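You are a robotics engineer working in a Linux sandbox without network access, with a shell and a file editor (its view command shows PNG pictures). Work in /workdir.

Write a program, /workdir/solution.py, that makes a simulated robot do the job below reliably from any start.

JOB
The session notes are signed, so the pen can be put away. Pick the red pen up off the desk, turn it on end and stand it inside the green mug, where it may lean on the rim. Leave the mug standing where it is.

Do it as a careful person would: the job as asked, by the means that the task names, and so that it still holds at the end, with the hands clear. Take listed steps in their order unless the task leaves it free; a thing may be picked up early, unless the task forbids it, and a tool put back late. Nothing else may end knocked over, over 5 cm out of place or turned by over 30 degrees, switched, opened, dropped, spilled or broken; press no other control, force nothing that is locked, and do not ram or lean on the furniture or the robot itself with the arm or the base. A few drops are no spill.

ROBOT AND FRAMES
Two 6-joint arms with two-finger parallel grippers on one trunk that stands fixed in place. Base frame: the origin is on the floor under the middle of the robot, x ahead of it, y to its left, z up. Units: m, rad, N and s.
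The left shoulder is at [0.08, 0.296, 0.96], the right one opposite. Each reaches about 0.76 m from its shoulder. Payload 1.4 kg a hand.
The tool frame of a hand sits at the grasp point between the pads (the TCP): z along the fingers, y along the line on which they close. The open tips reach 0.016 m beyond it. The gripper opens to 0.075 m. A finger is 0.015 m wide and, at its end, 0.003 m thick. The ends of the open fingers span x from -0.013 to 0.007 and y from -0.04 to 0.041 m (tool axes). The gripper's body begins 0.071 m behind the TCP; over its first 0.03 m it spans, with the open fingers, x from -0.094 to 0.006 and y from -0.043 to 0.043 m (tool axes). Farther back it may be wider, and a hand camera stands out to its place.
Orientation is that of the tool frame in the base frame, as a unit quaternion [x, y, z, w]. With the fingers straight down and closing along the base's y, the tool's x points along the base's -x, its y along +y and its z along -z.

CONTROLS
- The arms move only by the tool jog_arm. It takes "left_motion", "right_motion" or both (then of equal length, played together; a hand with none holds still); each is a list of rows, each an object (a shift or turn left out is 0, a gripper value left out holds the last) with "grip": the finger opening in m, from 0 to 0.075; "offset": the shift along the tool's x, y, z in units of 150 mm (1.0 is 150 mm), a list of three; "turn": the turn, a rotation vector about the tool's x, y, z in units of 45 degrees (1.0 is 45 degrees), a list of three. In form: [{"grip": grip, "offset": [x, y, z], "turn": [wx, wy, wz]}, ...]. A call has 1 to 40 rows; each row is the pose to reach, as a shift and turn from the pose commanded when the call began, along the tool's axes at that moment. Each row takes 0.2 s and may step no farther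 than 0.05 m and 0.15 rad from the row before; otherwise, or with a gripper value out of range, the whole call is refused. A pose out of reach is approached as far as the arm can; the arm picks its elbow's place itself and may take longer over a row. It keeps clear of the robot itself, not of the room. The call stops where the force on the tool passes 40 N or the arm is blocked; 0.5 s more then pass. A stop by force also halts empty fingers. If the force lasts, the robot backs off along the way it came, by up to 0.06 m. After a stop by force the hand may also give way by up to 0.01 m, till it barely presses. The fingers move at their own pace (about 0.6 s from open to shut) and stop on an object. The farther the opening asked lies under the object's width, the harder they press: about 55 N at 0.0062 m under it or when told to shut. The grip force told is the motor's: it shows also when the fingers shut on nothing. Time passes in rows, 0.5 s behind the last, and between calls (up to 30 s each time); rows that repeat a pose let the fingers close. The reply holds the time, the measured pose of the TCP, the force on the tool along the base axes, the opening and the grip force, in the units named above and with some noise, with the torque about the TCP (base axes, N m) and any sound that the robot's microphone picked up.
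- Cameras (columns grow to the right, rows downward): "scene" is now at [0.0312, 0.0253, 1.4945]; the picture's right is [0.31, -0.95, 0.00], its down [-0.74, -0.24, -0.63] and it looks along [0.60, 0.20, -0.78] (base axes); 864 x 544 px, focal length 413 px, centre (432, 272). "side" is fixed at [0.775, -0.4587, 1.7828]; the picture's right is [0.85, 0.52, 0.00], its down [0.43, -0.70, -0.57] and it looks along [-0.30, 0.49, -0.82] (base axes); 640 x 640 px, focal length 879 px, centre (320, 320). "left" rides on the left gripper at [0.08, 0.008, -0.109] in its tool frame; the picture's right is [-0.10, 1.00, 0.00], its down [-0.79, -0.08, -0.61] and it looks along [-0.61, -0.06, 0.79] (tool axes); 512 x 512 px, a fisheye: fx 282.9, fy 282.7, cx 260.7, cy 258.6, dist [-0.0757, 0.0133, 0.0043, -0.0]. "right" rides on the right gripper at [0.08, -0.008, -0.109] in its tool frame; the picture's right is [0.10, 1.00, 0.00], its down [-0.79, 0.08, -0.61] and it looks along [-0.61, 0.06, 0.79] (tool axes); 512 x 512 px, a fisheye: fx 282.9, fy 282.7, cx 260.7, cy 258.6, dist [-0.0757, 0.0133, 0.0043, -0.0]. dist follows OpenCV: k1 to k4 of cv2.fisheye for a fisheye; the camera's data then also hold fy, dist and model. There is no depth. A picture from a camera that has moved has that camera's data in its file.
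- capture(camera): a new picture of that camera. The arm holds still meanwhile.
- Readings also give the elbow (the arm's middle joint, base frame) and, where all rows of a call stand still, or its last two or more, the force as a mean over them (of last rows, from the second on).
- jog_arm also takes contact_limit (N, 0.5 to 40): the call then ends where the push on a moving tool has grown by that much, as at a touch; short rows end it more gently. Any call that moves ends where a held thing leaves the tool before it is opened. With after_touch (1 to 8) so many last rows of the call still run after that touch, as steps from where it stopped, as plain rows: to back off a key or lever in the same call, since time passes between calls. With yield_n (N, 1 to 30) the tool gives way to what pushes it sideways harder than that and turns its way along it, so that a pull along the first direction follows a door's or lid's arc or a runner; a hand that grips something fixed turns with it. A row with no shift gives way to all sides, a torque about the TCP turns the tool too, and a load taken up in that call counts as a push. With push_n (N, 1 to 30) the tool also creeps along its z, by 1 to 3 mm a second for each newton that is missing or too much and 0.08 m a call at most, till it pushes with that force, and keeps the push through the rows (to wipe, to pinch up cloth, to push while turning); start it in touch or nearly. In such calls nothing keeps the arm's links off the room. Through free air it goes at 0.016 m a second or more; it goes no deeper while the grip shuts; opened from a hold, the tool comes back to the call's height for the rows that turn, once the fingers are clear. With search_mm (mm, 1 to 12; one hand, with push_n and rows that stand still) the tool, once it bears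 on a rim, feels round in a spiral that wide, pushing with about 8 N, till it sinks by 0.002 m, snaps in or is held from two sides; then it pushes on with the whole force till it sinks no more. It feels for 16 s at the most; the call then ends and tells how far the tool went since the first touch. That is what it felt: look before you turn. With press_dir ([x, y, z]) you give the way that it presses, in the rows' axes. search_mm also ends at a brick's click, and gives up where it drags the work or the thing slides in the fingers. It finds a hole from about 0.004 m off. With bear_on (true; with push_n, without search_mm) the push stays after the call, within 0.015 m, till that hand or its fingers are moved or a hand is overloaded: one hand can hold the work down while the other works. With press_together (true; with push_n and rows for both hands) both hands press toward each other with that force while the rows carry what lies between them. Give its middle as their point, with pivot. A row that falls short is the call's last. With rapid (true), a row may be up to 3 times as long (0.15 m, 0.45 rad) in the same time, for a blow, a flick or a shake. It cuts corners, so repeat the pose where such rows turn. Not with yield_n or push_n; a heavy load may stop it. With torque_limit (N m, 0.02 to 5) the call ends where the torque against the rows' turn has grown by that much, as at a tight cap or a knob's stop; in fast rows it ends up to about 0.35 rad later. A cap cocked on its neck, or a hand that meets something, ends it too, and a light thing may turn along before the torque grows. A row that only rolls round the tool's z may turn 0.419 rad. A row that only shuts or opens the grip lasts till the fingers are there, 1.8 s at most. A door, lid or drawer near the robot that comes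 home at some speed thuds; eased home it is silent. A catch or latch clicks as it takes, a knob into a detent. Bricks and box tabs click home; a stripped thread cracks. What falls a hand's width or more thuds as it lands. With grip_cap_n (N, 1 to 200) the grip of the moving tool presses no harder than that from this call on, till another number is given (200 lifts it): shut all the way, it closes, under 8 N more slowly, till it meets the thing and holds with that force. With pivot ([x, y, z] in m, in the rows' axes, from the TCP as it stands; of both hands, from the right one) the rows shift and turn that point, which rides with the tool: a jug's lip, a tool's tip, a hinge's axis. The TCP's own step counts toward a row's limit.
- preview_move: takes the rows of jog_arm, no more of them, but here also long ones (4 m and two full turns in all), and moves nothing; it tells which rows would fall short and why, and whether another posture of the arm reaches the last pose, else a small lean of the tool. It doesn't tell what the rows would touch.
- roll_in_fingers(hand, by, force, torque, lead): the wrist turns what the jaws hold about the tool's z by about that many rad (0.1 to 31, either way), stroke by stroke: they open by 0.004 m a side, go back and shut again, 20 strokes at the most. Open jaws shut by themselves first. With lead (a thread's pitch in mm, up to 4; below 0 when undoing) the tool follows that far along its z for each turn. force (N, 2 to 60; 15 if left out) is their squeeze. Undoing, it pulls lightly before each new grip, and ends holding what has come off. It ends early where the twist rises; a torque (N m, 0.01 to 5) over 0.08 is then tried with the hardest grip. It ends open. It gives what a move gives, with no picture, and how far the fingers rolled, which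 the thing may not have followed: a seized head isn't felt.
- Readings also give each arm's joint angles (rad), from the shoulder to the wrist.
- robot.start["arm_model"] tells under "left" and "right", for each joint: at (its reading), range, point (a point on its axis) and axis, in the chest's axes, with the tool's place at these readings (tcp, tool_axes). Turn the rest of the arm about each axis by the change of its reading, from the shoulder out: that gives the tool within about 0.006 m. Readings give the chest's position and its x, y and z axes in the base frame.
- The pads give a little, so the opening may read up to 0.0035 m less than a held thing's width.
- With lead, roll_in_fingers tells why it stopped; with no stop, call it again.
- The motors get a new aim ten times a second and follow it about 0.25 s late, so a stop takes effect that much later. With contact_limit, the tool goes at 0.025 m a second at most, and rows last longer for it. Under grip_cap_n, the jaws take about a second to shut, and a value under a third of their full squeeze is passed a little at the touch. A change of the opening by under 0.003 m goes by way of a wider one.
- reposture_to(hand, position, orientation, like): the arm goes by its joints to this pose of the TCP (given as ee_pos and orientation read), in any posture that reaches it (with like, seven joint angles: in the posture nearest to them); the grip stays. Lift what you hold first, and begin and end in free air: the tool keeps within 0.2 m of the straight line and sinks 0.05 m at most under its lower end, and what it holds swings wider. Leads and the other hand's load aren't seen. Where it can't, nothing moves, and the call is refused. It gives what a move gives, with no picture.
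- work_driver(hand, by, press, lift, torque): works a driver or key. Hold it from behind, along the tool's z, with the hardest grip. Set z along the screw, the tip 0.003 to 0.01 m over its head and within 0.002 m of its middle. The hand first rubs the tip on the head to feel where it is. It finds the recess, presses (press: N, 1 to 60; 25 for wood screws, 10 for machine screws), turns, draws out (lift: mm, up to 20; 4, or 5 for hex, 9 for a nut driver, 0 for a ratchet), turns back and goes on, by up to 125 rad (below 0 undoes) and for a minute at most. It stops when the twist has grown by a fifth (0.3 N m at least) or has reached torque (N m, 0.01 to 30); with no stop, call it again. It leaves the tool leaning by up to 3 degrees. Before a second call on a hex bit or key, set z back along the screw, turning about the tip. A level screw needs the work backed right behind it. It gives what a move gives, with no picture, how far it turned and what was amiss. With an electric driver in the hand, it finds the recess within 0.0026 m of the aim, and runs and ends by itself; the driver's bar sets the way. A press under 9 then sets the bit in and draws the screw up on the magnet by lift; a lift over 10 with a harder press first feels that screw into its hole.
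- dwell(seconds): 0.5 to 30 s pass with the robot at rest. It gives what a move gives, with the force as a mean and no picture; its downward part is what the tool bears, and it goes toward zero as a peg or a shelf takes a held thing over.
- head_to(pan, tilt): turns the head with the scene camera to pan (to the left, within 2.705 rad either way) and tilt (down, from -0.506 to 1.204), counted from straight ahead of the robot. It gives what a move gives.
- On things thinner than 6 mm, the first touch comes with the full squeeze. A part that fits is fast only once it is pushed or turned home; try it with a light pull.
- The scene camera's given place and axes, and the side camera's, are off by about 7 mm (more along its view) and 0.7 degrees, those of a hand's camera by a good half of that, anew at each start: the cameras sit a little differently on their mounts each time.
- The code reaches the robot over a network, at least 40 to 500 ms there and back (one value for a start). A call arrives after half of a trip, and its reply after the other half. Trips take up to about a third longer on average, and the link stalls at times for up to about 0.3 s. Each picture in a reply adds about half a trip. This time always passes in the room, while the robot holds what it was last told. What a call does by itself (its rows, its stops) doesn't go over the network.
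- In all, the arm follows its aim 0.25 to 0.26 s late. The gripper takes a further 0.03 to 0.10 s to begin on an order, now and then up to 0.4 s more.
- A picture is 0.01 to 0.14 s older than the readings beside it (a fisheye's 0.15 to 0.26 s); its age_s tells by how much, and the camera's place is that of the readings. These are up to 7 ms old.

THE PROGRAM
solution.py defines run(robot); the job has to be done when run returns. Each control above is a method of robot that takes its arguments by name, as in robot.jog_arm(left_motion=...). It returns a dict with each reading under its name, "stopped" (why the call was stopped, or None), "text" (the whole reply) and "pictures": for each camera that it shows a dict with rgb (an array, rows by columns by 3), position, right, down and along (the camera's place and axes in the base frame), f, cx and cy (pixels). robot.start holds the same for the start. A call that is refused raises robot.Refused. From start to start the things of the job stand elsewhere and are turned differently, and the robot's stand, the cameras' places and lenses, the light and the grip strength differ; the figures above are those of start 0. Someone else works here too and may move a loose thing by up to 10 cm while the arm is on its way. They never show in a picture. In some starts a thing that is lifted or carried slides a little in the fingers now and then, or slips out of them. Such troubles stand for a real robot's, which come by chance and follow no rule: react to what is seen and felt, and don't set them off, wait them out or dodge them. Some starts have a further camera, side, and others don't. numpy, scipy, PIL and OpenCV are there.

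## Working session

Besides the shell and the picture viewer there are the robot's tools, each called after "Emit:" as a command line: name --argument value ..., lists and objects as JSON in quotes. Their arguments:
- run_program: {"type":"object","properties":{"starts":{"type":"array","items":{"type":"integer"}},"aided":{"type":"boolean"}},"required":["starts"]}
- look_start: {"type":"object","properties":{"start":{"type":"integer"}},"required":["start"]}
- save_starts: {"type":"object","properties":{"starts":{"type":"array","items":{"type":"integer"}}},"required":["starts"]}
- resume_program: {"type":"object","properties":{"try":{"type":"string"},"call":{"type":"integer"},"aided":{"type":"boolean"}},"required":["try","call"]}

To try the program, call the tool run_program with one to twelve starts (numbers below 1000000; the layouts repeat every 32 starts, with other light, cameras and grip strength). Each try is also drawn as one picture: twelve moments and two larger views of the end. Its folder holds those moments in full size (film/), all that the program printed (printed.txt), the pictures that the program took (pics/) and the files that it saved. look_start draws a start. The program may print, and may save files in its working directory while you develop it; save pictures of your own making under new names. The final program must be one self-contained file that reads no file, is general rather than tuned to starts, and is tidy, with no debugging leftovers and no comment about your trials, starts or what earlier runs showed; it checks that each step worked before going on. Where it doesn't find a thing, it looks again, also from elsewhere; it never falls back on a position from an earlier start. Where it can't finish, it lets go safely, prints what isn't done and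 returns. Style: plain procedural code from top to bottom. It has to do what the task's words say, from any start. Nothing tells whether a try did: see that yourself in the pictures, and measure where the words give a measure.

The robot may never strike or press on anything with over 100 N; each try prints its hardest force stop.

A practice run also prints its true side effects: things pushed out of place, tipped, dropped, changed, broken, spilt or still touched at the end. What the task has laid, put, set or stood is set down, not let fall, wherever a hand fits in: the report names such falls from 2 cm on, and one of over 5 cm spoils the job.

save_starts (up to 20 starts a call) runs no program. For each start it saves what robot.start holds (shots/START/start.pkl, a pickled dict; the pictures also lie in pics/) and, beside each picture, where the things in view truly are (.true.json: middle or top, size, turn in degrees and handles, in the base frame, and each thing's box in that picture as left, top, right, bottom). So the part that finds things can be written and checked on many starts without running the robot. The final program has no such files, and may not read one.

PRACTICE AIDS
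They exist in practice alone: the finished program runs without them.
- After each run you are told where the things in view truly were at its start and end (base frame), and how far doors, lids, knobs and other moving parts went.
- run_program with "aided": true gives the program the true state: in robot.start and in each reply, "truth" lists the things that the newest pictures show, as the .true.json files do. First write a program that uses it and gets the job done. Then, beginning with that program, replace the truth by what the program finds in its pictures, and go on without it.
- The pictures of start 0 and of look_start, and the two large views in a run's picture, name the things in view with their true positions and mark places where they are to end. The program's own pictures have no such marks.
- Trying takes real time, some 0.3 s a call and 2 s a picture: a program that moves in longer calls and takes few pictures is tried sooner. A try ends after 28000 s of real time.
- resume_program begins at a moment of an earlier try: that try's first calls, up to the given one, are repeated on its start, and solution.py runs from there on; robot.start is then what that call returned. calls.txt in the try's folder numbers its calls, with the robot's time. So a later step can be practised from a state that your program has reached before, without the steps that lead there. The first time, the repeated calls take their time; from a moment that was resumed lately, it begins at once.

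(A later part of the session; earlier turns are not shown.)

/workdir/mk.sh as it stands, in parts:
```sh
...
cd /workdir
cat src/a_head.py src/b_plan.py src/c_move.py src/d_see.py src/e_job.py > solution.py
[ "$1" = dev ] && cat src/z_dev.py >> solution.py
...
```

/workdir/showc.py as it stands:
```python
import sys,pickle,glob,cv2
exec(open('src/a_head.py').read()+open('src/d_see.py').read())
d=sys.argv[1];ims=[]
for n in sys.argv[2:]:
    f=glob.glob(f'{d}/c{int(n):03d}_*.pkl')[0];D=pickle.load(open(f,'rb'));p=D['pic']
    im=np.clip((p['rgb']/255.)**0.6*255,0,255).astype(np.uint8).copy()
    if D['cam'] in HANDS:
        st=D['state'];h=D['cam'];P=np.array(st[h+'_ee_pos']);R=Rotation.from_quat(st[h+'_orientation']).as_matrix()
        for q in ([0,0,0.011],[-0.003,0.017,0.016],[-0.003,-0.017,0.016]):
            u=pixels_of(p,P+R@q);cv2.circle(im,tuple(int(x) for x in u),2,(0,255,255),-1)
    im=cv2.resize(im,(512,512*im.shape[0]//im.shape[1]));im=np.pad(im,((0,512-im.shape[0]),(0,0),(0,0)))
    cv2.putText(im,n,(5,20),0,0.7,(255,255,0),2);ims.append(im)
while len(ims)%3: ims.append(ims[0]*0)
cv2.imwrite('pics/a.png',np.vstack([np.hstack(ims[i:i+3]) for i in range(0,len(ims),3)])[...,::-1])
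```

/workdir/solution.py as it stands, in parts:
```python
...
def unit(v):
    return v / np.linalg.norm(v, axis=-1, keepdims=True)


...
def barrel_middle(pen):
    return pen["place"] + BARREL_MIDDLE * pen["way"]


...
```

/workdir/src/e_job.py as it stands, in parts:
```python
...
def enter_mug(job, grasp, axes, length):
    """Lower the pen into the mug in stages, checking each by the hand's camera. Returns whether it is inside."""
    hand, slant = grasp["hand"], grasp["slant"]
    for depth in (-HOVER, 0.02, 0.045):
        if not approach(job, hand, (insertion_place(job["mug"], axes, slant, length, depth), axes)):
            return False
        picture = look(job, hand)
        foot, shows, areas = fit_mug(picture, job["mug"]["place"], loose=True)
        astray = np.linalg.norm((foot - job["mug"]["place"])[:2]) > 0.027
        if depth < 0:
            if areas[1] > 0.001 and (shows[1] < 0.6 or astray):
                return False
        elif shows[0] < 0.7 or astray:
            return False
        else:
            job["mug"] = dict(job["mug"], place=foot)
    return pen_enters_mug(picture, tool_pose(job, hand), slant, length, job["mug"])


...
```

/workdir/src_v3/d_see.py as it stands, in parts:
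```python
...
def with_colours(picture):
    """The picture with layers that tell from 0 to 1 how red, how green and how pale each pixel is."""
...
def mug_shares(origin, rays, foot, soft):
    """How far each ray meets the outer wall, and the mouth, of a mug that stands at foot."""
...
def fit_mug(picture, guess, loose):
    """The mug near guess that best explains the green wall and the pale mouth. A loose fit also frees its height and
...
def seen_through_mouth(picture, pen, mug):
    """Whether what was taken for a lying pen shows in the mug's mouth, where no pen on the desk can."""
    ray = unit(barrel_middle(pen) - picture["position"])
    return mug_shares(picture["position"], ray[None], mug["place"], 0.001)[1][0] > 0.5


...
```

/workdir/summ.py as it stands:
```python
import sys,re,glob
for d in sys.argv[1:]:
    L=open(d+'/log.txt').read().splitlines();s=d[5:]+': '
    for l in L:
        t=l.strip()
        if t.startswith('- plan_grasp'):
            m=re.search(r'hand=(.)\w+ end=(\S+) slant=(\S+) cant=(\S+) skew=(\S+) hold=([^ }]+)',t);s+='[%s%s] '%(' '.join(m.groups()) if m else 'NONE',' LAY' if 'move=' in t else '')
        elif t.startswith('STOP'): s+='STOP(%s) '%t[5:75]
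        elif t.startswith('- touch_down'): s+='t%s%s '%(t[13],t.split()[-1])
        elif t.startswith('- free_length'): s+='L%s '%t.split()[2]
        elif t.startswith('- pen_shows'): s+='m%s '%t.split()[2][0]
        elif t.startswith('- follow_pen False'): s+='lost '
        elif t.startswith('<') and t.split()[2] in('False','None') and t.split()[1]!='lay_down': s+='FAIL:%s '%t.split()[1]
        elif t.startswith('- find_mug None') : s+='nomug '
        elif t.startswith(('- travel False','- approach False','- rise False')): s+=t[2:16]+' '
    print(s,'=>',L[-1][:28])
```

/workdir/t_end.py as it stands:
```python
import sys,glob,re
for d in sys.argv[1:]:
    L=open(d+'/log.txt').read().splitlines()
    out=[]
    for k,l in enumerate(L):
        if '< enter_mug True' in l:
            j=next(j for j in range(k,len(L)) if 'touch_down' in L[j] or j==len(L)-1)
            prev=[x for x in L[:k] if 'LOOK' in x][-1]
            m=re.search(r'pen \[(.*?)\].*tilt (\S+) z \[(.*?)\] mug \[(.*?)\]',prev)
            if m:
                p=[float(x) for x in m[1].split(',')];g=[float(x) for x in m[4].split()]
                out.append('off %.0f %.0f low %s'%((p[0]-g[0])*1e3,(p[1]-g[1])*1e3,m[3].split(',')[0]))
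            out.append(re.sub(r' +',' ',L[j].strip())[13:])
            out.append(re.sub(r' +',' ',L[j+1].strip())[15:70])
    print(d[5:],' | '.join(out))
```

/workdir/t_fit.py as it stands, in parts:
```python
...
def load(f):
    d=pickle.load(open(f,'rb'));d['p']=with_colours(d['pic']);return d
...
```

```bash
cd /workdir && python summ.py runs/014*; python t_end.py runs/014*
```

```text
014_start25: [l 1 65 6 0 -0.04 LAY] tT3.1 tT-0.6 tT-0.5 tT-2.4 [r 1 -58 0 12 0.043] lost FAIL:pick_up [r 1 -58 0 0 0.043] tT10.5 tT-0.3 L0.107 L0.108 FAIL:enter_mug L0.108 tT-4.2 mT  => The pen stands in the mug.
014_start26: [r 1 65 0 0 0.04 LAY] tT7.8 tT-0.5 tT2.0 [r 1 -58 0 0 0.043] tT8.0 tT-0.3 L0.111 L0.111 tT0.7 mT  => The pen stands in the mug.
014_start32: [l -1 -64 0 0 0.043] tT1.5 tT-0.1 L0.112 L0.109 tT-2.2 mT  => The pen stands in the mug.
014_start33: [r -1 -64 0 0 0.043] nomug lost FAIL:pick_up [r -1 -70 0 0 0.043] tT3.7 tT-0.1 L0.115 L0.115 tT-4.0 mT  => The pen stands in the mug.
014_start34: [l 1 -70 0 0 0.043] tT-0.7 tT-0.2 L0.115 L0.113 tT-2.1 mT  => The pen stands in the mug.
014_start35: [l 1 -70 0 0 0.043] tT-1.6 tT-0.1 L0.115 L0.113 tT-7.0 mT  => The pen stands in the mug.
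014_start36: [r 1 -58 0 0 0.043] lost FAIL:pick_up [r 1 -58 0 0 0.043] tT-1.6 tT-0.2 L0.116 L0.116 tT-1.5 mT  => The pen stands in the mug.
014_start37: [l 1 77 0 0 0 LAY] tT2.9 tT-0.7 tT1.9 [l 1 -64 0 0 0.043] nomug tT-2.4 tT-0.5 L0.116 L0.115 tT-4.5 mT  => The pen stands in the mug.
014_start38: [l 1 -64 0 -12 0.043] tT-3.2 tT-0.1 L0.117 L0.117 tT-5.4 mT  => The pen stands in the mug.
014_start39: [l 1 77 0 0 0 LAY] tT-2.3 tT0.0 tT-1.0 [l 1 -70 0 0 0.043] tT-0.7 tT0.0 L0.11 L0.108 tT-3.2 mT  => The pen stands in the mug.
014_start25 off 2 -3 low 0.812 | True right at [ 0.434 -0.104 0.874] aim [-3. -2. -5.] F [0.1, 0.3, 0.2] w 0.0091 off [3. 1.] above nominal -4.2 |  right at [ 0.434 -0.104 0.874] aim [-3. -2. -5.] F [0.
014_start26 off 10 2 low 0.808 | True right at [ 0.68 -0.18 0.912] aim [-1. -1. -2.] F [-3.9, -1.9, -1.5] w 0.009 off [2. 1.] above nominal 0.7 |  right at [ 0.679 -0.18 0.912] aim [-0. -0. -2.] F [-5.
014_start32 off -1 -5 low 0.814 | True left at [0.654 0.097 0.889] aim [-4. 3. -9.] F [-0.9, -0.2, 0.4] w 0.0084 off [ 4. -1.] above nominal -2.2 |  left at [0.652 0.098 0.886] aim [-2. 3. -7.] F [0.7, -
014_start33 off -6 -5 low 0.811 | True right at [ 0.605 -0.256 0.869] aim [-5. -2. -9.] F [-0.2, -0.8, 0.0] w 0.008 off [3. 0.] above nominal -4.0 |  right at [ 0.604 -0.257 0.867] aim [-3. -2. -7.] F [0.
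014_start34 off 7 2 low 0.808 | True left at [ 0.617 -0.118 0.88 ] aim [ -6. 4. -11.] F [-3.5, 2.7, 0.0] w 0.0108 off [ 6. -4.] above nominal -2.1 |  left at [ 0.614 -0.115 0.874] aim [-3. 2. -4.] F [2.5,
014_start35 off -5 -2 low 0.812 | True left at [ 0.603 -0.01 0.878] aim [-3. 3. -7.] F [0.7, -1.3, 0.7] w 0.0107 off [ 2. -1.] above nominal -7.0 |  left at [ 0.602 -0.01 0.876] aim [-2. 2. -5.] F [0.5, 
014_start36 off 0 4 low 0.81 | True right at [ 0.567 -0.195 0.889] aim [-6. -2. -7.] F [0.8, 0.2, -1.6] w 0.0101 off [6. 2.] above nominal -1.5 |  right at [ 0.564 -0.196 0.885] aim [-3. -1. -3.] F [1.
014_start37 off -10 4 low 0.808 | True left at [ 0.597 -0.153 0.88 ] aim [ -3. 3. -12.] F [1.1, -0.6, 0.3] w 0.0114 off [ 3. -2.] above nominal -4.5 |  left at [ 0.595 -0.151 0.875] aim [-2. 2. -7.] F [1.0,
014_start38 off 10 8 low 0.811 | True left at [ 0.492 -0.088 0.895] aim [-2. 4. -9.] F [0.3, 1.0, 1.4] w 0.0111 off [ 1. -4.] above nominal -5.4 |  left at [ 0.491 -0.086 0.892] aim [-1. 2. -7.] F [-3.3
014_start39 off -7 -5 low 0.808 | True left at [ 0.626 -0.103 0.868] aim [ -2. 2. -12.] F [0.3, 1.8, 1.4] w 0.0108 off [ 1. -1.] above nominal -3.2 |  left at [ 0.625 -0.102 0.866] aim [ -1. 1. -10.] F [-0
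```

```bash
cd /workdir && awk '/> stand_in_mug/,0' runs/014_start25/log.txt | cut -c1-200; grep -n "LOOK" runs/014_start25/log.txt | tail -12 | awk '{print $3}' | tr '\n' ' '
```

```text
 > stand_in_mug
   LOOK 16 right  TRUE pen [0.439, 0.008, 0.804] yaw -39.0 tilt 38 z [0.796, 0.812] mug [ 0.439 -0.1  ]
   - barrel_in_hand (-0.023 0.057) 
   - free_length 0.107 
   > face_mug
     - travel True right at [ 0.358 -0.069  0.994] aim [ 0. -3.  1.] F [1.4, 3.7, 0.1] w 0.0091
     LOOK 17 right  TRUE pen [0.365, -0.064, 0.954] yaw 20.0 tilt 93 z [0.883, 1.025] mug [ 0.439 -0.1  ]
     - barrel_in_hand (0.005 0.058) 
     - free_length 0.108 
     - find_mug {place=[ 0.436 -0.109  0.763] handles=9 shows=(0.9534 0.841) areas=(0.004944 0.002849)} 
   < face_mug (R 0.108) 
   > enter_mug
     LOOK 18 right  TRUE pen [0.436, -0.103, 0.96] yaw 17.0 tilt 94 z [0.889, 1.031] mug [ 0.439 -0.1  ]
     - fit_mug ([ 0.377 -0.11   0.83 ] (0.5186 0.7928) (0.0003192 0.009906)) 
   < enter_mug False 
   - rise True right at [ 0.427 -0.107  0.998] aim [ 2.  0. -1.] F [-2.8, -1.9, -1.8] w 0.0091
   > face_mug
     - travel True right at [ 0.349 -0.094  0.998] aim [-0. -0. -1.] F [2.0, 2.0, 1.7] w 0.0091
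     LOOK 19 right  TRUE pen [0.357, -0.089, 0.959] yaw 25.0 tilt 93 z [0.888, 1.031] mug [ 0.439 -0.1  ]
     - barrel_in_hand (0.002 0.058) 
     - free_length 0.108 
     - find_mug {place=[ 0.434 -0.108  0.762] handles=1 shows=(0.9607 0.8288) areas=(0.004824 0.002889)} 
   < face_mug (R 0.108) 
   > enter_mug
     LOOK 20 right  TRUE pen [0.434, -0.1, 0.959] yaw 23.0 tilt 94 z [0.888, 1.031] mug [ 0.439 -0.1  ]
     - fit_mug ([ 0.443 -0.109  0.756] (0.8228 0.9545) (0.0003992 0.003373)) 
     LOOK 21 right  TRUE pen [0.434, -0.101, 0.913] yaw 22.0 tilt 94 z [0.842, 0.985] mug [ 0.439 -0.1  ]
     - fit_mug ([ 0.44  -0.108  0.758] (0.9616 0.8896) (0.002753 0.00261)) 
     LOOK 22 right  TRUE pen [0.441, -0.103, 0.883] yaw 22.0 tilt 94 z [0.812, 0.954] mug [ 0.439 -0.1  ]
     - fit_mug ([ 0.441 -0.107  0.757] (0.9696 0.8127) (0.00429 0.002095)) 
     - pen_enters_mug True 
   < enter_mug True 
   - touch_down True right at [ 0.434 -0.104  0.874] aim [-3. -2. -5.] F [0.1, 0.3, 0.2] w 0.0091 off [3. 1.] above nominal -4.2
   - set_grip None right at [ 0.434 -0.104  0.874] aim [-3. -2. -5.] F [0.1, 0.1, 0.4] w 0.0341
   - rise True right at [ 0.433 -0.105  0.944] aim [1. 2. 5.] F [0.0, 0.0, -2.8] w 0.0341
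 < stand_in_mug True 
 > survey
   LOOK 23 scene  TRUE pen [0.431, -0.098, 0.825] yaw 4.0 tilt 67 z [0.762, 0.887] mug [ 0.439 -0.1  ]
   - find_mug {place=[ 0.438 -0.096  0.76 ] handles=24 shows=(0.9353 0.9721) areas=(0.003481 0.003902)} 
   - find_pen {place=[ 0.465 -0.103  0.765] way=[-0.334  0.942  0.   ] sure=0.6831 ends=R} 
   - pen_shows_in_mouth True 
 < survey in the mug 
The pen stands in the mug.
12 13 14 15 16 17 18 19 20 21 22 23 
```

```bash
cd /workdir && python showc.py runs/014_start25 17 18 20 21 22 23
```

```text
(no output)
```

View /workdir/pics/a.png

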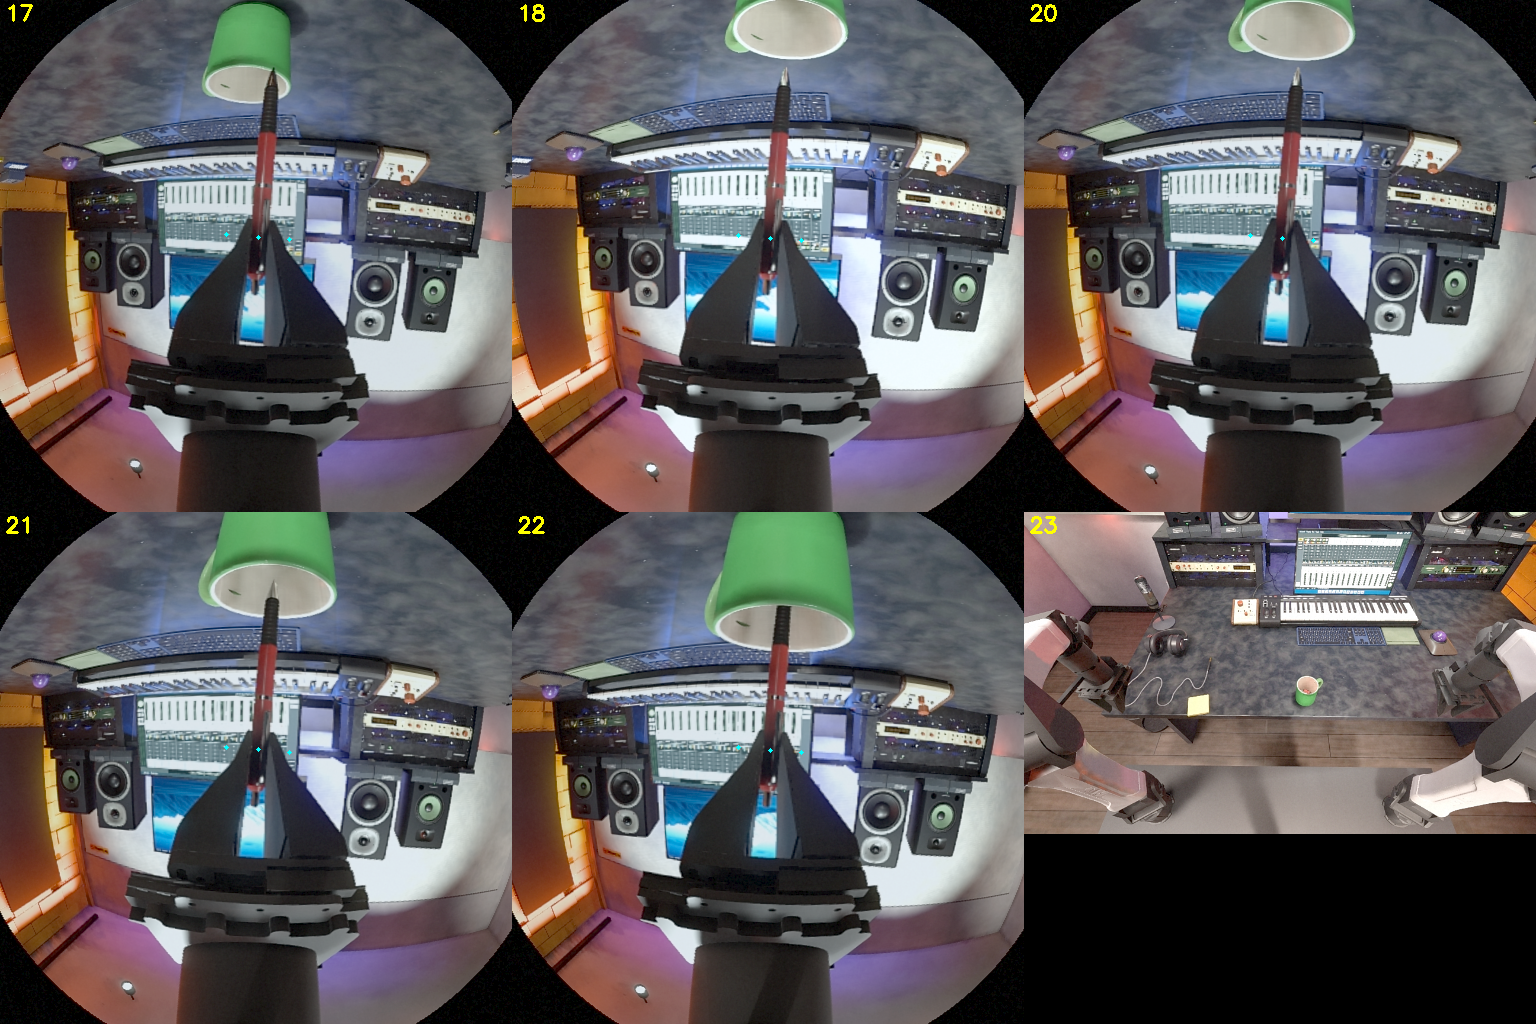

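```bash
cd /workdir && cat > t_over.py <<'E'
import glob,pickle,sys,re
exec(open('src/a_head.py').read()+open('src/d_see.py').read())
np.set_printoptions(precision=2,suppress=True,linewidth=200)
for d in sorted(sum([glob.glob(a) for a in sys.argv[1:]],[])):
    fs=sorted(glob.glob(d+'/c*.pkl'))
    for a,f in zip(fs,fs[1:]):
        if 'enter_mug' in f and 'enter_mug' not in a:
            D=pickle.load(open(f,'rb'));pic=with_colours(D['pic']);g=D['mug']['place'];s=f[5:22]
            for loose in (False,True):
                foot,shows,areas=fit_mug(pic,g,loose)
                s+=' | %s sh %.2f %.2f ar %.4f'%(((foot-g)*1000).round(),*shows,areas[1])
            print(s)
E
timeout 500 python t_over.py 'runs/010*' 'runs/011*' 'runs/012*' 'runs/014*'
```

```text
010_start14/c012_ | [-2. -1.  0.] sh 0.38 0.97 ar 0.0019 | [-1. -3. -1.] sh 0.33 0.98 ar 0.0018
010_start15/c008_ | [-6. -0.  0.] sh 0.61 0.96 ar 0.0025 | [-3. -4. -3.] sh 0.53 0.98 ar 0.0024
010_start16/c013_ | [3. 4. 0.] sh 0.76 0.95 ar 0.0035 | [3. 4. 0.] sh 0.76 0.95 ar 0.0035
010_start17/c008_ | [-3.  0.  0.] sh 0.81 0.86 ar 0.0036 | [-2.  1. -2.] sh 0.80 0.87 ar 0.0035
010_start18/c023_ | [5. 4. 0.] sh 0.71 0.96 ar 0.0019 | [ 8.  3. -2.] sh 0.61 0.98 ar 0.0019
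010_start19/c016_ | [ 6. -5.  0.] sh 0.74 0.97 ar 0.0020 | [ 5. -4.  1.] sh 0.71 0.98 ar 0.0020
010_start20/c008_ | [ 1. -2.  0.] sh 0.34 0.95 ar 0.0014 | [ 4. -7. -3.] sh 0.29 0.97 ar 0.0013
010_start21/c012_ | [2. 3. 0.] sh 0.37 0.97 ar 0.0018 | [ 4.  1. -1.] sh 0.32 0.98 ar 0.0018
010_start6/c008_l | [ 2. -3.  0.] sh 0.58 0.93 ar 0.0035 | [ 2. -1.  4.] sh 0.66 0.93 ar 0.0038
010_start8/c012_r | [ 1. -1.  0.] sh 0.81 0.93 ar 0.0035 | [ 1. -0. -1.] sh 0.81 0.93 ar 0.0035
011_start22/c014_ | [-4. -0.  0.] sh 0.59 0.83 ar 0.0028 | [-1.  3. -4.] sh 0.50 0.85 ar 0.0027
011_start25/c014_ | [3. 1. 0.] sh 0.63 0.88 ar 0.0033 | [ 8.  0. -9.] sh 0.73 0.95 ar 0.0029
011_start27/c008_ | [ 6. -0.  0.] sh 0.56 0.93 ar 0.0018 | [10.  1. -3.] sh 0.55 0.95 ar 0.0017
011_start28/c008_ | [0. 0. 0.] sh 0.76 0.95 ar 0.0014 | [ 3. -3. -2.] sh 0.76 0.97 ar 0.0014
011_start29/c015_ | [2. 4. 0.] sh 0.86 0.97 ar 0.0035 | [ 3.  4. -0.] sh 0.87 0.98 ar 0.0035
011_start30/c015_ | [2. 7. 0.] sh 0.00 0.97 ar 0.0013 | [ 4.  6. -1.] sh 0.00 0.97 ar 0.0013
011_start31/c031_ | [3. 0. 0.] sh 0.57 0.96 ar 0.0017 | [ 6. -3. -3.] sh 0.47 0.98 ar 0.0017
011_start45/c013_ | [ 1. -6.  0.] sh 0.86 0.98 ar 0.0035 | [ 0. -6.  0.] sh 0.86 0.98 ar 0.0035
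011_start56/c016_ | [ 7. -2.  0.] sh 0.87 0.96 ar 0.0034 | [5. 0. 2.] sh 0.88 0.97 ar 0.0034
012_start13/c013_ | [2. 0. 0.] sh 0.69 0.96 ar 0.0023 | [ 4.  2. -2.] sh 0.61 0.98 ar 0.0022
012_start25/c021_ | [-5. -1.  0.] sh 0.67 0.82 ar 0.0033 | [-5. -2. -1.] sh 0.67 0.82 ar 0.0033
012_start26/c041_ | [-6. -3.  0.] sh 0.51 0.64 ar 0.0028 | [ 3.  6. -9.] sh 0.45 0.68 ar 0.0026
012_start29/c013_ | [2. 4. 0.] sh 0.85 0.96 ar 0.0035 | [ 3.  4. -1.] sh 0.85 0.98 ar 0.0034
012_start31/c016_ | [3. 1. 0.] sh 0.12 0.96 ar 0.0015 | [ 6. -3. -2.] sh 0.14 0.97 ar 0.0015
012_start56/c013_ | [ 6. -1.  0.] sh 0.89 0.93 ar 0.0029 | [ 6. -0. -1.] sh 0.92 0.97 ar 0.0028
012_start58/c013_ | [ 1. -1.  0.] sh 0.66 0.61 ar 0.0036 | [ 6.  0. -5.] sh 0.77 0.62 ar 0.0035
012_start63/c021_ | [1. 2. 0.] sh 0.16 0.95 ar 0.0015 | [ 5. -2. -3.] sh 0.16 0.96 ar 0.0015
014_start25/c018_ | [1. 1. 0.] sh 0.70 0.96 ar 0.0036 | [-60.  -1.  67.] sh 0.52 0.79 ar 0.0099
014_start25/c020_ | [ 3. -0.  0.] sh 0.76 0.93 ar 0.0035 | [ 9. -1. -6.] sh 0.82 0.95 ar 0.0034
014_start26/c013_ | [ 2. -1.  0.] sh 0.60 0.68 ar 0.0035 | [ 7.  0. -7.] sh 0.71 0.70 ar 0.0033
014_start32/c008_ | [-1. -1.  0.] sh 0.69 0.98 ar 0.0029 | [-0. -2. -1.] sh 0.69 0.98 ar 0.0029
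014_start33/c012_ | [3. 1. 0.] sh 0.39 0.97 ar 0.0016 | [ 5.  0. -1.] sh 0.41 0.98 ar 0.0016
014_start34/c008_ | [ 1. -6.  0.] sh 0.70 0.95 ar 0.0018 | [ 4. -8. -2.] sh 0.59 0.96 ar 0.0018
014_start35/c008_ | [ 3. -3.  0.] sh 0.68 0.97 ar 0.0019 | [ 5. -4. -2.] sh 0.60 0.98 ar 0.0019
014_start36/c012_ | [-3.  2.  0.] sh 0.79 0.97 ar 0.0035 | [-3.  2.  0.] sh 0.80 0.97 ar 0.0035
014_start37/c013_ | [4. 1. 0.] sh 0.81 0.97 ar 0.0017 | [ 6. -0. -1.] sh 0.79 0.98 ar 0.0017
014_start38/c008_ | [ 2. -3.  0.] sh 0.35 0.90 ar 0.0026 | [ 2. -2.  0.] sh 0.37 0.90 ar 0.0026
014_start39/c013_ | [ 3. -4.  0.] sh 0.91 0.85 ar 0.0020 | [ 2. -3.  1.] sh 0.90 0.85 ar 0.0020
```

```bash
cd /workdir && awk '/> stand_in_mug/,0' runs/012_start58/log.txt | grep -E "mug [{(]" | cut -c1-200; python showc.py runs/012_start58 12 13 14; cp pics/a.png pics/b.png; python - <<'E'
import pickle,glob,cv2
exec(open('/workdir/src/a_head.py').read()+open('/workdir/src/d_see.py').read())
ims=[]
for n in (12,13,14):
    D=pickle.load(open(glob.glob('/workdir/runs/012_start58/c%03d*'%n)[0],'rb'));p=with_colours(D['pic'])
    ims.append(np.vstack([p['rgb'][:200,::1,::-1],(np.dstack([p['pale'],p['green'],p['red']])[:200]*255).astype(np.uint8)]))
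    if n==13: print(p['rgb'][10:70:8,230:330:12].reshape(8,-1))
cv2.imwrite('/workdir/pics/a.png',np.hstack(ims))
E
```

```text
     - find_mug {place=[ 0.697 -0.177  0.799] handles=10 shows=(0.8814 0.8565) areas=(0.008928 0.004105)} 
   < face_mug (R 0.11) 
     - fit_mug ([ 0.702 -0.176  0.795] (0.767 0.6196) (0.0003193 0.003494)) 
     - fit_mug ([ 0.695 -0.177  0.79 ] (0.909 0.5852) (0.001882 0.003156)) 
     - fit_mug ([ 0.689 -0.176  0.789] (0.9268 0.5367) (0.003849 0.002599)) 
   - find_mug {place=[ 0.683 -0.186  0.76 ] handles=2 shows=(0.9244 0.9728) areas=(0.005248 0.003296)} 
[[ 67 110  56 108  97  82  65  57  47  43  39  30  18  16  10  22  18  12
   25  20  13  66  59  48  45 103  41]
 [149 137 118 115 102  87  88  78  65  38  33  24  30  26  17  34  29  20
   38  31  22  67  41  27 114 122  96]
 [131 116  98 119 108  91 110 100  84  64  58  45  37  32  22  40  34  23
   47  35  24  84  53  36 107  72  56]
 [133 118 101 125 113  96 119 107  90  90  81  67  63  54  41  56  45  32
   61  40  27  84  51  33 103  67  51]
 [139 125 106 132 119 101 124 113  94 104  94  78  97  80  64  75  58  44
   74  57  42 103  68  50 103  71  56]
 [161 172 148 137 123 105 130 118 100 113 100  84 111  92  76  96  79  64
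   84  69  54 109  70  53 129 113  97]
 [ 26  27  32 169 171 150 139 125 106 118 104  87 117  98  81 105  87  71
   89  74  59 125 101  87  41  50  71]
 [ 56  65  85  14  17  24  19  20  22  85  73  63 122 116 107 119 113 101
   21  23  18  24  27  37  49  48  50]]
```

View /workdir/pics/a.png

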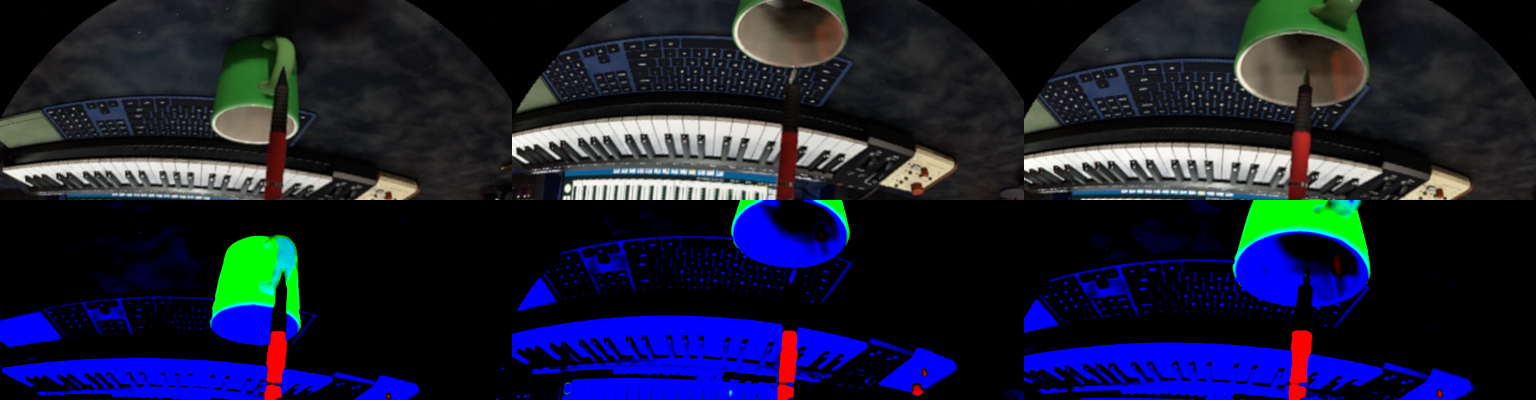

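```bash
cd /workdir && python - <<'E'
import re,glob,numpy as np
np.set_printoptions(precision=3,suppress=True,linewidth=200)
R={}
for d in sorted(glob.glob('runs/01[0124]*')):
    st=[];cam=None;k=0
    for l in open(d+'/log.txt'):
        t=l.strip()
        if t.startswith('>'): st.append(t.split()[1]);k=0
        elif t.startswith('<'): st.pop()
        elif t.startswith('LOOK'): cam=t.split()[2];k+=1
        m=re.search(r'find_mug.*shows=\((\S+) (\S+)\) areas=\((\S+) (\S+)\)',t)
        if m: R.setdefault((st[-1],'scene' if cam=='scene' else 'side' if cam=='side' else 'hand'),[]).append([float(x) for x in m.groups()])
        if 'find_mug None' in t: R.setdefault((st[-1],cam,'None'),[]).append([0]*4)
        m=re.search(r'fit_mug.*\] \((\S+) (\S+)\) \((\S+) (\S+)\)',t)
        if m: R.setdefault((st[-1],k),[]).append([float(x) for x in m.groups()])
for k,v in R.items():
    v=np.array(v);print(k,len(v),'wall',np.percentile(v[:,0],[0,5,50]),'mouth',np.percentile(v[:,1],[0,5,50]),'areas',v[:,2].min(),v[:,3].min())
E
```

```text
Traceback (most recent call last):
  File "<stdin>", line 15, in <module>
ValueError: could not convert string to float: '0.001848)'
```

```bash
cd /workdir && cat > t_marg.py <<'E'
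import re,glob,sys,numpy as np
np.set_printoptions(precision=3,suppress=True,linewidth=200)
R={}
for d in sorted(glob.glob(sys.argv[1])):
    st=[];cam=None;k=0
    for l in open(d+'/log.txt'):
        t=l.strip()
        if t.startswith('>'): st.append(t.split()[1]);k=0
        elif t.startswith('<'): st.pop()
        elif t.startswith('LOOK'): cam=t.split()[2];k+=1
        m=re.search(r'find_mug.*shows=\((\S+) (\S+)\) areas=\((\S+) ([^)]+)\)',t)
        if m: R.setdefault((st[-1],'scene' if cam=='scene' else 'side' if cam=='side' else 'hand'),[]).append([float(x) for x in m.groups()])
        if 'find_mug None' in t: R.setdefault((st[-1],cam,'None'),[]).append([0]*4)
        m=re.search(r'fit_mug.*\] \((\S+) (\S+)\) \((\S+) ([^)]+)\)',t)
        if m: R.setdefault((st[-1],k),[]).append([float(x) for x in m.groups()])
for k,v in R.items():
    v=np.array(v);print(k,len(v),'wall',np.percentile(v[:,0],[0,5,50]),'mouth',np.percentile(v[:,1],[0,5,50]),'areas',v[:,2].min(),v[:,3].min())
E
python t_marg.py 'runs/01[0124]*'
```

```text
('survey', 'scene') 132 wall [0.882 0.911 0.935] mouth [0.85  0.941 0.989] areas 0.00348 0.003123
('hover_over_pen', 'hand') 99 wall [0.763 0.887 0.96 ] mouth [0.    0.    0.923] areas 0.001087 6.054e-29
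('face_mug', 'hand') 38 wall [0.881 0.91  0.961] mouth [0.722 0.765 0.85 ] areas 0.001459 0.001633
('enter_mug', 1) 38 wall [0.    0.154 0.664] mouth [0.62  0.694 0.969] areas 0.0 0.001263
('enter_mug', 2) 37 wall [0.897 0.911 0.952] mouth [0.585 0.602 0.888] areas 0.001315 0.00129
('enter_mug', 3) 37 wall [0.923 0.934 0.969] mouth [0.534 0.539 0.789] areas 0.003238 0.0004829
('hover_over_pen', 'left', 'None') 12 wall [0. 0. 0.] mouth [0. 0. 0.] areas 0 0
('hover_over_pen', 'right', 'None') 13 wall [0. 0. 0.] mouth [0. 0. 0.] areas 0 0
```

```bash
cd /workdir && cat > ed.py <<'E'
def sub(f,a,b):
    s=open(f).read();assert s.count(a)==1,(f,a,s.count(a));open(f,'w').write(s.replace(a,b))
E
python - <<'E'
from ed import sub
sub('src/e_job.py','fit_mug(picture, job["mug"]["place"], loose=True)','fit_mug(picture, job["mug"]["place"], loose=depth > 0)')
sub('src/e_job.py','(shows[1] < 0.6 or astray)','(shows[1] < 0.35 or astray)')
sub('src/d_see.py','''    """Whether what was taken for a lying pen shows in the mug's mouth, where no pen on the desk can."""
    ray = unit(barrel_middle(pen) - picture["position"])
    return mug_shares(picture["position"], ray[None], mug["place"], 0.001)[1][0] > 0.5
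''','''    """Whether part of what was taken for a lying pen shows in the mug's mouth, where no pen on the desk can."""
    rays = unit(barrel_middle(pen) + np.outer([-0.025, 0.0, 0.025], pen["way"]) - picture["position"])
    return mug_shares(picture["position"], rays, mug["place"], 0.001)[1].max() > 0.5
''')
E
./mk.sh dev; cat >> solution.py <<'E'

_fp, _fm = find_pen, find_mug
def find_pen(picture, **k):
    return _fp(picture, **k) if "dist" in picture else None
def find_mug(picture, **k):
    return _fm(picture, **k) if "dist" in picture else None
E
```

```text
(no output)
```

Emit:
run_program --starts '[40,41,42,36]' --aided true

```text
start 40: the program ran to its end; ended at 664 s after 276 calls; force stops 0; side effects: none; picture: runs/015_start40/film.png
truly, at the start (base frame, m): pen middle [0.515, 0.119, 0.765], turned -17.0 degrees; mug top [0.524, -0.134, 0.767], turned -128.0 degrees; mug middle [0.513, -0.148, 0.807], turned -128.0 degrees; sticky notes middle [0.45, 0.31, 0.765], turned -78.0 degrees; headphone lead middle [0.535, 0.492, 0.765]; headphone plug middle [0.652, 0.31, 0.767], turned -90.0 degrees
truly, at the end (base frame, m): pen middle [0.516, -0.134, 0.825], turned 5.0 degrees; mug top [0.524, -0.134, 0.767], turned -128.0 degrees; sticky notes middle [0.45, 0.31, 0.765], turned -78.0 degrees; headphone lead middle [0.535, 0.492, 0.765]; mug middle [0.513, -0.148, 0.807], turned -128.0 degrees; headphone plug middle [0.652, 0.31, 0.767], turned -90.0 degrees
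truly, parts that move: control key slides from 0 (shut) to 1 (open) mm: -0 at the start, -0 to -0 on the way, -0 at the end; shift key slides from 0 (shut) to 1 (open) mm: -0 at the start, -0 to -0 on the way, -0 at the end; fn key slides from 0 (shut) to 1 (open) mm: -0 at the start, -0 to -0 on the way, -0 at the end; caps key slides from 0 (shut) to 1 (open) mm: -0 at the start, -0 to -0 on the way, -0 at the end; alt key slides from 0 (shut) to 1 (open) mm: -0 at the start, -0 to -0 on the way, -0 at the end; letter z key slides from 0 (shut) to 1 (open) mm: -0 at the start, -0 to -0 on the way, -0 at the end; tab key slides from 0 (shut) to 1 (open) mm: -0 at the start, -0 to -0 on the way, -0 at the end; remote talk gain knob turns from 0 (shut) to 270 (open) degrees: 135 at the start, 135 to 135 on the way, 135 at the end
Not done: the pen still lies on the desk; it could not be got into the mug. rounds 10

start 41: the program ran to its end; ended at 144 s after 108 calls; force stops 0; side effects: none; picture: runs/015_start41/film.png
truly, at the start (base frame, m): pen middle [0.425, 0.158, 0.765], turned 93.0 degrees; mug middle [0.606, -0.14, 0.807], turned 173.0 degrees; sticky notes middle [0.4, 0.41, 0.765], turned -78.0 degrees; headphone plug middle [0.602, 0.41, 0.767], turned -90.0 degrees
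truly, at the end (base frame, m): pen middle [0.602, -0.137, 0.834], turned 165.0 degrees; sticky notes middle [0.4, 0.41, 0.765], turned -78.0 degrees; headphone lead middle [0.485, 0.592, 0.765]; headphone plug middle [0.602, 0.41, 0.767], turned -90.0 degrees
truly, parts that move: control key slides from 0 (shut) to 1 (open) mm: -0 at the start, -0 to -0 on the way, -0 at the end; fn key slides from 0 (shut) to 1 (open) mm: -0 at the start, -0 to -0 on the way, -0 at the end; shift key slides from 0 (shut) to 1 (open) mm: -0 at the start, -0 to -0 on the way, -0 at the end; caps key slides from 0 (shut) to 1 (open) mm: -0 at the start, -0 to -0 on the way, -0 at the end; alt key slides from 0 (shut) to 1 (open) mm: -0 at the start, -0 to -0 on the way, -0 at the end; tab key slides from 0 (shut) to 1 (open) mm: -0 at the start, -0 to -0 on the way, -0 at the end; letter q key slides from 0 (shut) to 1 (open) mm: -0 at the start, -0 to -0 on the way, -0 at the end; escape key slides from 0 (shut) to 1 (open) mm: -0 at the start, -0 to -0 on the way, -0 at the end
The pen stands in the mug. rounds 3

start 42: the program ran to its end; ended at 112 s after 77 calls; force stops 0; side effects: none; picture: runs/015_start42/film.png
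truly, at the start (base frame, m): pen middle [0.416, 0.128, 0.765], turned 39.0 degrees; mug top [0.617, 0.078, 0.767], turned -103.0 degrees; sticky notes middle [0.4, 0.41, 0.765], turned -78.0 degrees; mug middle [0.613, 0.061, 0.807], turned -103.0 degrees; headphone plug middle [0.601, 0.41, 0.767], turned -90.0 degrees
truly, at the end (base frame, m): pen middle [0.62, 0.087, 0.826], turned -75.0 degrees; mug top [0.617, 0.078, 0.767], turned -102.0 degrees; sticky notes middle [0.4, 0.41, 0.765], turned -78.0 degrees; headphone lead middle [0.485, 0.592, 0.765]; headphone plug middle [0.601, 0.41, 0.767], turned -90.0 degrees
truly, parts that move: control key slides from 0 (shut) to 1 (open) mm: -0 at the start, -0 to -0 on the way, -0 at the end; fn key slides from 0 (shut) to 1 (open) mm: -0 at the start, -0 to -0 on the way, -0 at the end; shift key slides from 0 (shut) to 1 (open) mm: -0 at the start, -0 to -0 on the way, -0 at the end; alt key slides from 0 (shut) to 1 (open) mm: -0 at the start, -0 to -0 on the way, -0 at the end; caps key slides from 0 (shut) to 1 (open) mm: -0 at the start, -0 to -0 on the way, -0 at the end; letter z key slides from 0 (shut) to 1 (open) mm: -0 at the start, -0 to -0 on the way, -0 at the end; letter a key slides from 0 (shut) to 1 (open) mm: -0 at the start, -0 to -0 on the way, -0 at the end; tab key slides from 0 (shut) to 1 (open) mm: -0 at the start, -0 to -0 on the way, -0 at the end
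The pen stands in the mug. rounds 2

start 36: the program ran to its end; ended at 104 s after 67 calls; force stops 0; side effects: none; picture: runs/015_start36/film.png
truly, at the start (base frame, m): pen middle [0.399, -0.041, 0.765], turned -51.0 degrees; sticky notes middle [0.4, 0.31, 0.765], turned -78.0 degrees; mug middle [0.595, -0.199, 0.807], turned 4.0 degrees
truly, at the end (base frame, m): pen middle [0.564, -0.184, 0.833], turned -45.0 degrees; mug top [0.577, -0.2, 0.767], turned 4.0 degrees; sticky notes middle [0.4, 0.31, 0.765], turned -78.0 degrees; headphone lead middle [0.485, 0.492, 0.765]; headphone plug middle [0.602, 0.31, 0.767], turned -90.0 degrees; mug middle [0.595, -0.199, 0.807], turned 4.0 degrees; wired headphones middle [0.717, 0.51, 0.794], turned -90.0 degrees
truly, parts that move: control key slides from 0 (shut) to 1 (open) mm: -0 at the start, -0 to -0 on the way, -0 at the end; shift key slides from 0 (shut) to 1 (open) mm: -0 at the start, -0 to -0 on the way, -0 at the end; fn key slides from 0 (shut) to 1 (open) mm: -0 at the start, -0 to -0 on the way, -0 at the end; remote talk gain knob turns from 0 (shut) to 270 (open) degrees: 135 at the start, 135 to 135 on the way, 135 at the end; remote talk button slides from 0 (shut) to 2 (open) mm: -0 at the start, -0 to -0 on the way, -0 at the end; caps key slides from 0 (shut) to 1 (open) mm: -0 at the start, -0 to -0 on the way, -0 at the end; pitch bend wheel turns from 0 (shut) to 35 (open) degrees: -0 at the start, -0 to -0 on the way, -0 at the end; tab key slides from 0 (shut) to 1 (open) mm: -0 at the start, -0 to -0 on the way, -0 at the end
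The pen stands in the mug. rounds 1
```

```bash
cd /workdir && python summ.py runs/015* | cut -c1-700; awk '/< stand_in_mug True/,0' runs/015_start40/log.txt | head -60 | cut -c1-200; for s in 41 42 36; do head -8 runs/015_start$s/log.txt | cut -c1-200; done
```

```text
015_start36: [r 1 -58 0 0 0.043] tT-1.4 tT-0.2 L0.116 L0.117 tT-3.1 mT  => The pen stands in the mug.
015_start40: nomug nomug [r 1 -58 -6 0 0.043] lost FAIL:pick_up nomug nomug [r 1 -58 0 12 0.043] tT0.9 tT0.1 L0.118 L0.117 L0.116 tT-5.9 nomug nomug nomug nomug FAIL:survey nomug nomug [r -1 -64 0 0 0.043] FAIL:hover_over_pen nomug nomug [r -1 -64 0 0 0.043] FAIL:hover_over_pen nomug nomug nomug nomug FAIL:survey nomug nomug [r 1 -64 0 0 0.043] FAIL:hover_over_pen nomug nomug [r 1 -64 0 0 0.043] FAIL:hover_over_pen nomug nomug [r -1 -64 0 0 0.043] FAIL:hover_over_pen nomug nomug [r 1 -64 0 0 0.043] FAIL:hover_over_pen nomug nomug nomug nomug FAIL:survey nomug nomug [r -1 -64 0 0 0.043] FAIL:hover_over_pen nomug nomug [r 1 -64 0 0 0.043] FAIL:hover_over_pen nomug nomug  => Not done: the pen s
015_start41: [l -1 -70 0 0 0.043] nomug lost FAIL:pick_up [l -1 -70 0 0 0.043] nomug tT5.4 tT-0.1 L0.121 STOP(left stopped in row 8 (left hand): the held thing left the tool; the c) travel False l FAIL:face_mug FAIL:stand_in_mug [l -1 -70 0 0 0.043] nomug tT5.0 tT-0.5 L0.12 L0.117 tT-5.4 mT  => The pen stands in the mug.
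015_start42: [l 1 -58 0 0 0.043] lost FAIL:pick_up [l 1 -58 0 0 0.043] tT5.6 tT-1.0 L0.109 L0.107 tT2.5 mT  => The pen stands in the mug.
 < stand_in_mug True 
 > survey
   LOOK 23 scene  TRUE pen [0.516, -0.134, 0.825] yaw 5.0 tilt 55 z [0.764, 0.886] mug [ 0.525 -0.133]
   LOOK 24 side  TRUE pen [0.516, -0.134, 0.825] yaw 5.0 tilt 55 z [0.764, 0.886] mug [ 0.525 -0.133]
   - travel True left at [0.548 0.122 1.004] aim [ 2. -2. -4.] F [-2.1, 1.7, -0.7] w 0.075
   LOOK 25 left  TRUE pen [0.516, -0.134, 0.825] yaw 5.0 tilt 55 z [0.764, 0.886] mug [ 0.525 -0.133]
   - find_mug None 
   - find_pen {place=[ 0.5   -0.283  0.765] way=[-0.378 -0.926 -0.   ] sure=0.02334 ends=R} 
   - travel True right at [ 0.547 -0.122  1.004] aim [ 3.  2. -4.] F [-5.0, -3.0, -2.1] w 0.0345
   LOOK 26 right  TRUE pen [0.516, -0.134, 0.825] yaw 5.0 tilt 55 z [0.764, 0.886] mug [ 0.525 -0.133]
   - find_mug None 
   - find_pen {place=[ 0.529 -0.123  0.765] way=[ 0.965 -0.261 -0.   ] sure=1.339 ends=R} 
   - travel True left at [0.479 0.321 0.999] aim [ 0. -4. -4.] F [-3.8, 1.4, -1.5] w 0.075
   LOOK 27 left  TRUE pen [0.516, -0.134, 0.825] yaw 5.0 tilt 55 z [0.764, 0.886] mug [ 0.525 -0.133]
   - find_mug None 
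   - find_pen {place=[ 0.535 -0.33   0.765] way=[-0.191 -0.982 -0.   ] sure=0.04445 ends=R} 
   - travel True right at [ 0.479 -0.321  1.004] aim [ 1.  1. -4.] F [1.3, -0.5, 2.2] w 0.0345
   LOOK 28 right  TRUE pen [0.516, -0.134, 0.825] yaw 5.0 tilt 55 z [0.764, 0.886] mug [ 0.525 -0.133]
   - find_mug None 
   - find_pen None 
 < survey None 
 > survey
   LOOK 29 scene  TRUE pen [0.516, -0.134, 0.825] yaw 5.0 tilt 55 z [0.764, 0.886] mug [ 0.525 -0.133]
   LOOK 30 side  TRUE pen [0.516, -0.134, 0.825] yaw 5.0 tilt 55 z [0.764, 0.886] mug [ 0.525 -0.133]
   - travel True left at [0.548 0.122 1.003] aim [ 2. -2. -3.] F [-4.9, 3.8, -2.6] w 0.075
   LOOK 31 left  TRUE pen [0.516, -0.134, 0.825] yaw 5.0 tilt 55 z [0.764, 0.886] mug [ 0.525 -0.133]
   - find_mug None 
   - find_pen {place=[ 0.501 -0.284  0.765] way=[-0.372 -0.928 -0.   ] sure=0.1212 ends=R} 
   - travel True right at [ 0.548 -0.121  1.002] aim [ 2.  1. -2.] F [1.9, 0.5, 0.6] w 0.0345
   LOOK 32 right  TRUE pen [0.516, -0.134, 0.825] yaw 5.0 tilt 55 z [0.764, 0.886] mug [ 0.525 -0.133]
   - find_mug None 
   - find_pen {place=[ 0.529 -0.123  0.765] way=[ 0.968 -0.25  -0.   ] sure=1.472 ends=R} 
   - travel True left at [0.479 0.322 1.006] aim [ 1. -1. -6.] F [-2.6, 1.6, 0.1] w 0.075
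   LOOK 33 left  TRUE pen [0.516, -0.134, 0.825] yaw 5.0 tilt 55 z [0.764, 0.886] mug [ 0.525 -0.133]
   - find_mug {place=[ 0.537 -0.105  0.76 ] handles=1 shows=(0.9082 0.6603) areas=(0.005966 0.001809)} 
   - find_pen {place=[ 0.534 -0.327  0.765] way=[-0.19  -0.982 -0.   ] sure=0.5003 ends=R} 
 < survey on the desk 
 > hover_over_pen
   - plan_grasp {hand=right end=-1 slant=-64 cant=0 skew=0 hold=0.043} 
   - set_grip None right at [ 0.28  -0.45   0.983] aim [ 0.  0. -3.] F [-0.2, 0.5, 0.9] w 0.0345
   - travel True right at [ 0.478 -0.33   0.892] aim [ 5.  2. -2.] F [-4.6, 1.7, 0.1] w 0.0345
   LOOK 34 right  TRUE pen [0.516, -0.134, 0.825] yaw 5.0 tilt 55 z [0.764, 0.886] mug [ 0.525 -0.133]
   - find_pen None 
   - check_layout False 
 < hover_over_pen None 
 > survey
   LOOK 35 scene  TRUE pen [0.516, -0.134, 0.825] yaw 5.0 tilt 55 z [0.764, 0.886] mug [ 0.525 -0.133]
   LOOK 36 side  TRUE pen [0.516, -0.134, 0.825] yaw 5.0 tilt 55 z [0.764, 0.886] mug [ 0.525 -0.133]
   - travel True left at [0.547 0.123 1.002] aim [ 3. -3. -2.] F [-5.4, 4.0, -1.8] w 0.075
   LOOK 37 left  TRUE pen [0.516, -0.134, 0.825] yaw 5.0 tilt 55 z [0.764, 0.886] mug [ 0.525 -0.133]
   - find_mug None 
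   - find_pen {place=[ 0.5   -0.284  0.765] way=[-0.399 -0.917 -0.   ] sure=0.03638 ends=R} 
   - travel True right at [ 0.548 -0.122  1.005] aim [ 2.  2. -5.] F [-5.0, -3.5, -2.6] w 0.0345
   LOOK 38 right  TRUE pen [0.516, -0.134, 0.825] yaw 5.0 tilt 55 z [0.764, 0.886] mug [ 0.525 -0.133]
   - find_mug None 
   - find_pen {place=[ 0.529 -0.123  0.765] way=[ 0.965 -0.261 -0.   ] sure=1.576 ends=R} 
   - travel True left at [0.479 0.322 1.005] aim [ 0. -2. -5.] F [0.7, -0.1, 2.1] w 0.075
   LOOK 39 left  TRUE pen [0.516, -0.134, 0.825] yaw 5.0 tilt 55 z [0.764, 0.886] mug [ 0.525 -0.133]
   - find_mug {place=[ 0.537 -0.107  0.76 ] handles=1 shows=(0.9184 0.621) areas=(0.005943 0.001786)} 
   - find_pen {place=[ 0.535 -0.328  0.765] way=[-0.168 -0.986 -0.   ] sure=0.0881 ends=R} 
 > survey
   LOOK 1 scene  TRUE pen [0.425, 0.158, 0.765] yaw 93.0 tilt 0 z [0.76, 0.77]
   LOOK 2 side  TRUE pen [0.425, 0.158, 0.765] yaw 93.0 tilt 0 z [0.76, 0.77]
   - travel True left at [0.548 0.121 1.002] aim [ 2. -1. -2.] F [-5.7, 2.9, -2.3] w 0.0749
   LOOK 3 left  TRUE pen [0.425, 0.158, 0.765] yaw 93.0 tilt 0 z [0.76, 0.77] mug [ 0.625 -0.142]
   - find_mug {place=[ 0.624 -0.179  0.76 ] handles=2 shows=(0.9523 0.723) areas=(0.005669 0.00262)} 
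   - find_pen {place=[0.425 0.145 0.765] way=[-0.004  1.     0.   ] sure=3.436 ends=R} 
 < survey on the desk 
 > survey
   LOOK 1 scene  TRUE pen [0.416, 0.128, 0.765] yaw 39.0 tilt 0 z [0.76, 0.77] mug [0.617 0.078]
   LOOK 2 side  TRUE pen [0.416, 0.128, 0.765] yaw 39.0 tilt 0 z [0.76, 0.77] mug [0.617 0.078]
   - travel True left at [0.548 0.121 1.003] aim [ 2. -1. -3.] F [2.2, -1.7, 2.6] w 0.0751
   LOOK 3 left  TRUE pen [0.416, 0.128, 0.765] yaw 39.0 tilt 0 z [0.76, 0.77] mug [0.617 0.08 ]
   - find_mug {place=[0.609 0.076 0.76 ] handles=1 shows=(0.958 0.9128) areas=(0.002421 0.004293)} 
   - find_pen {place=[0.411 0.139 0.765] way=[ 0.815  0.58  -0.   ] sure=1.803 ends=R} 
 < survey on the desk 
 > survey
   LOOK 1 scene  TRUE pen [0.399, -0.041, 0.765] yaw -51.0 tilt 0 z [0.76, 0.77] mug [ 0.576 -0.2  ]
   LOOK 2 side  TRUE pen [0.399, -0.041, 0.765] yaw -51.0 tilt 0 z [0.76, 0.77] mug [ 0.576 -0.2  ]
   - travel True left at [0.547 0.123 1.   ] aim [ 3. -3.  0.] F [-5.2, 4.6, -2.6] w 0.075
   LOOK 3 left  TRUE pen [0.399, -0.041, 0.765] yaw -51.0 tilt 0 z [0.76, 0.77] mug [ 0.576 -0.2  ]
   - find_mug {place=[ 0.59  -0.223  0.76 ] handles=3 shows=(0.9724 0.9893) areas=(0.005808 0.00238)} 
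   - find_pen {place=[ 0.408 -0.051  0.765] way=[ 0.614 -0.79  -0.   ] sure=1.389 ends=R} 
 < survey on the desk 
```

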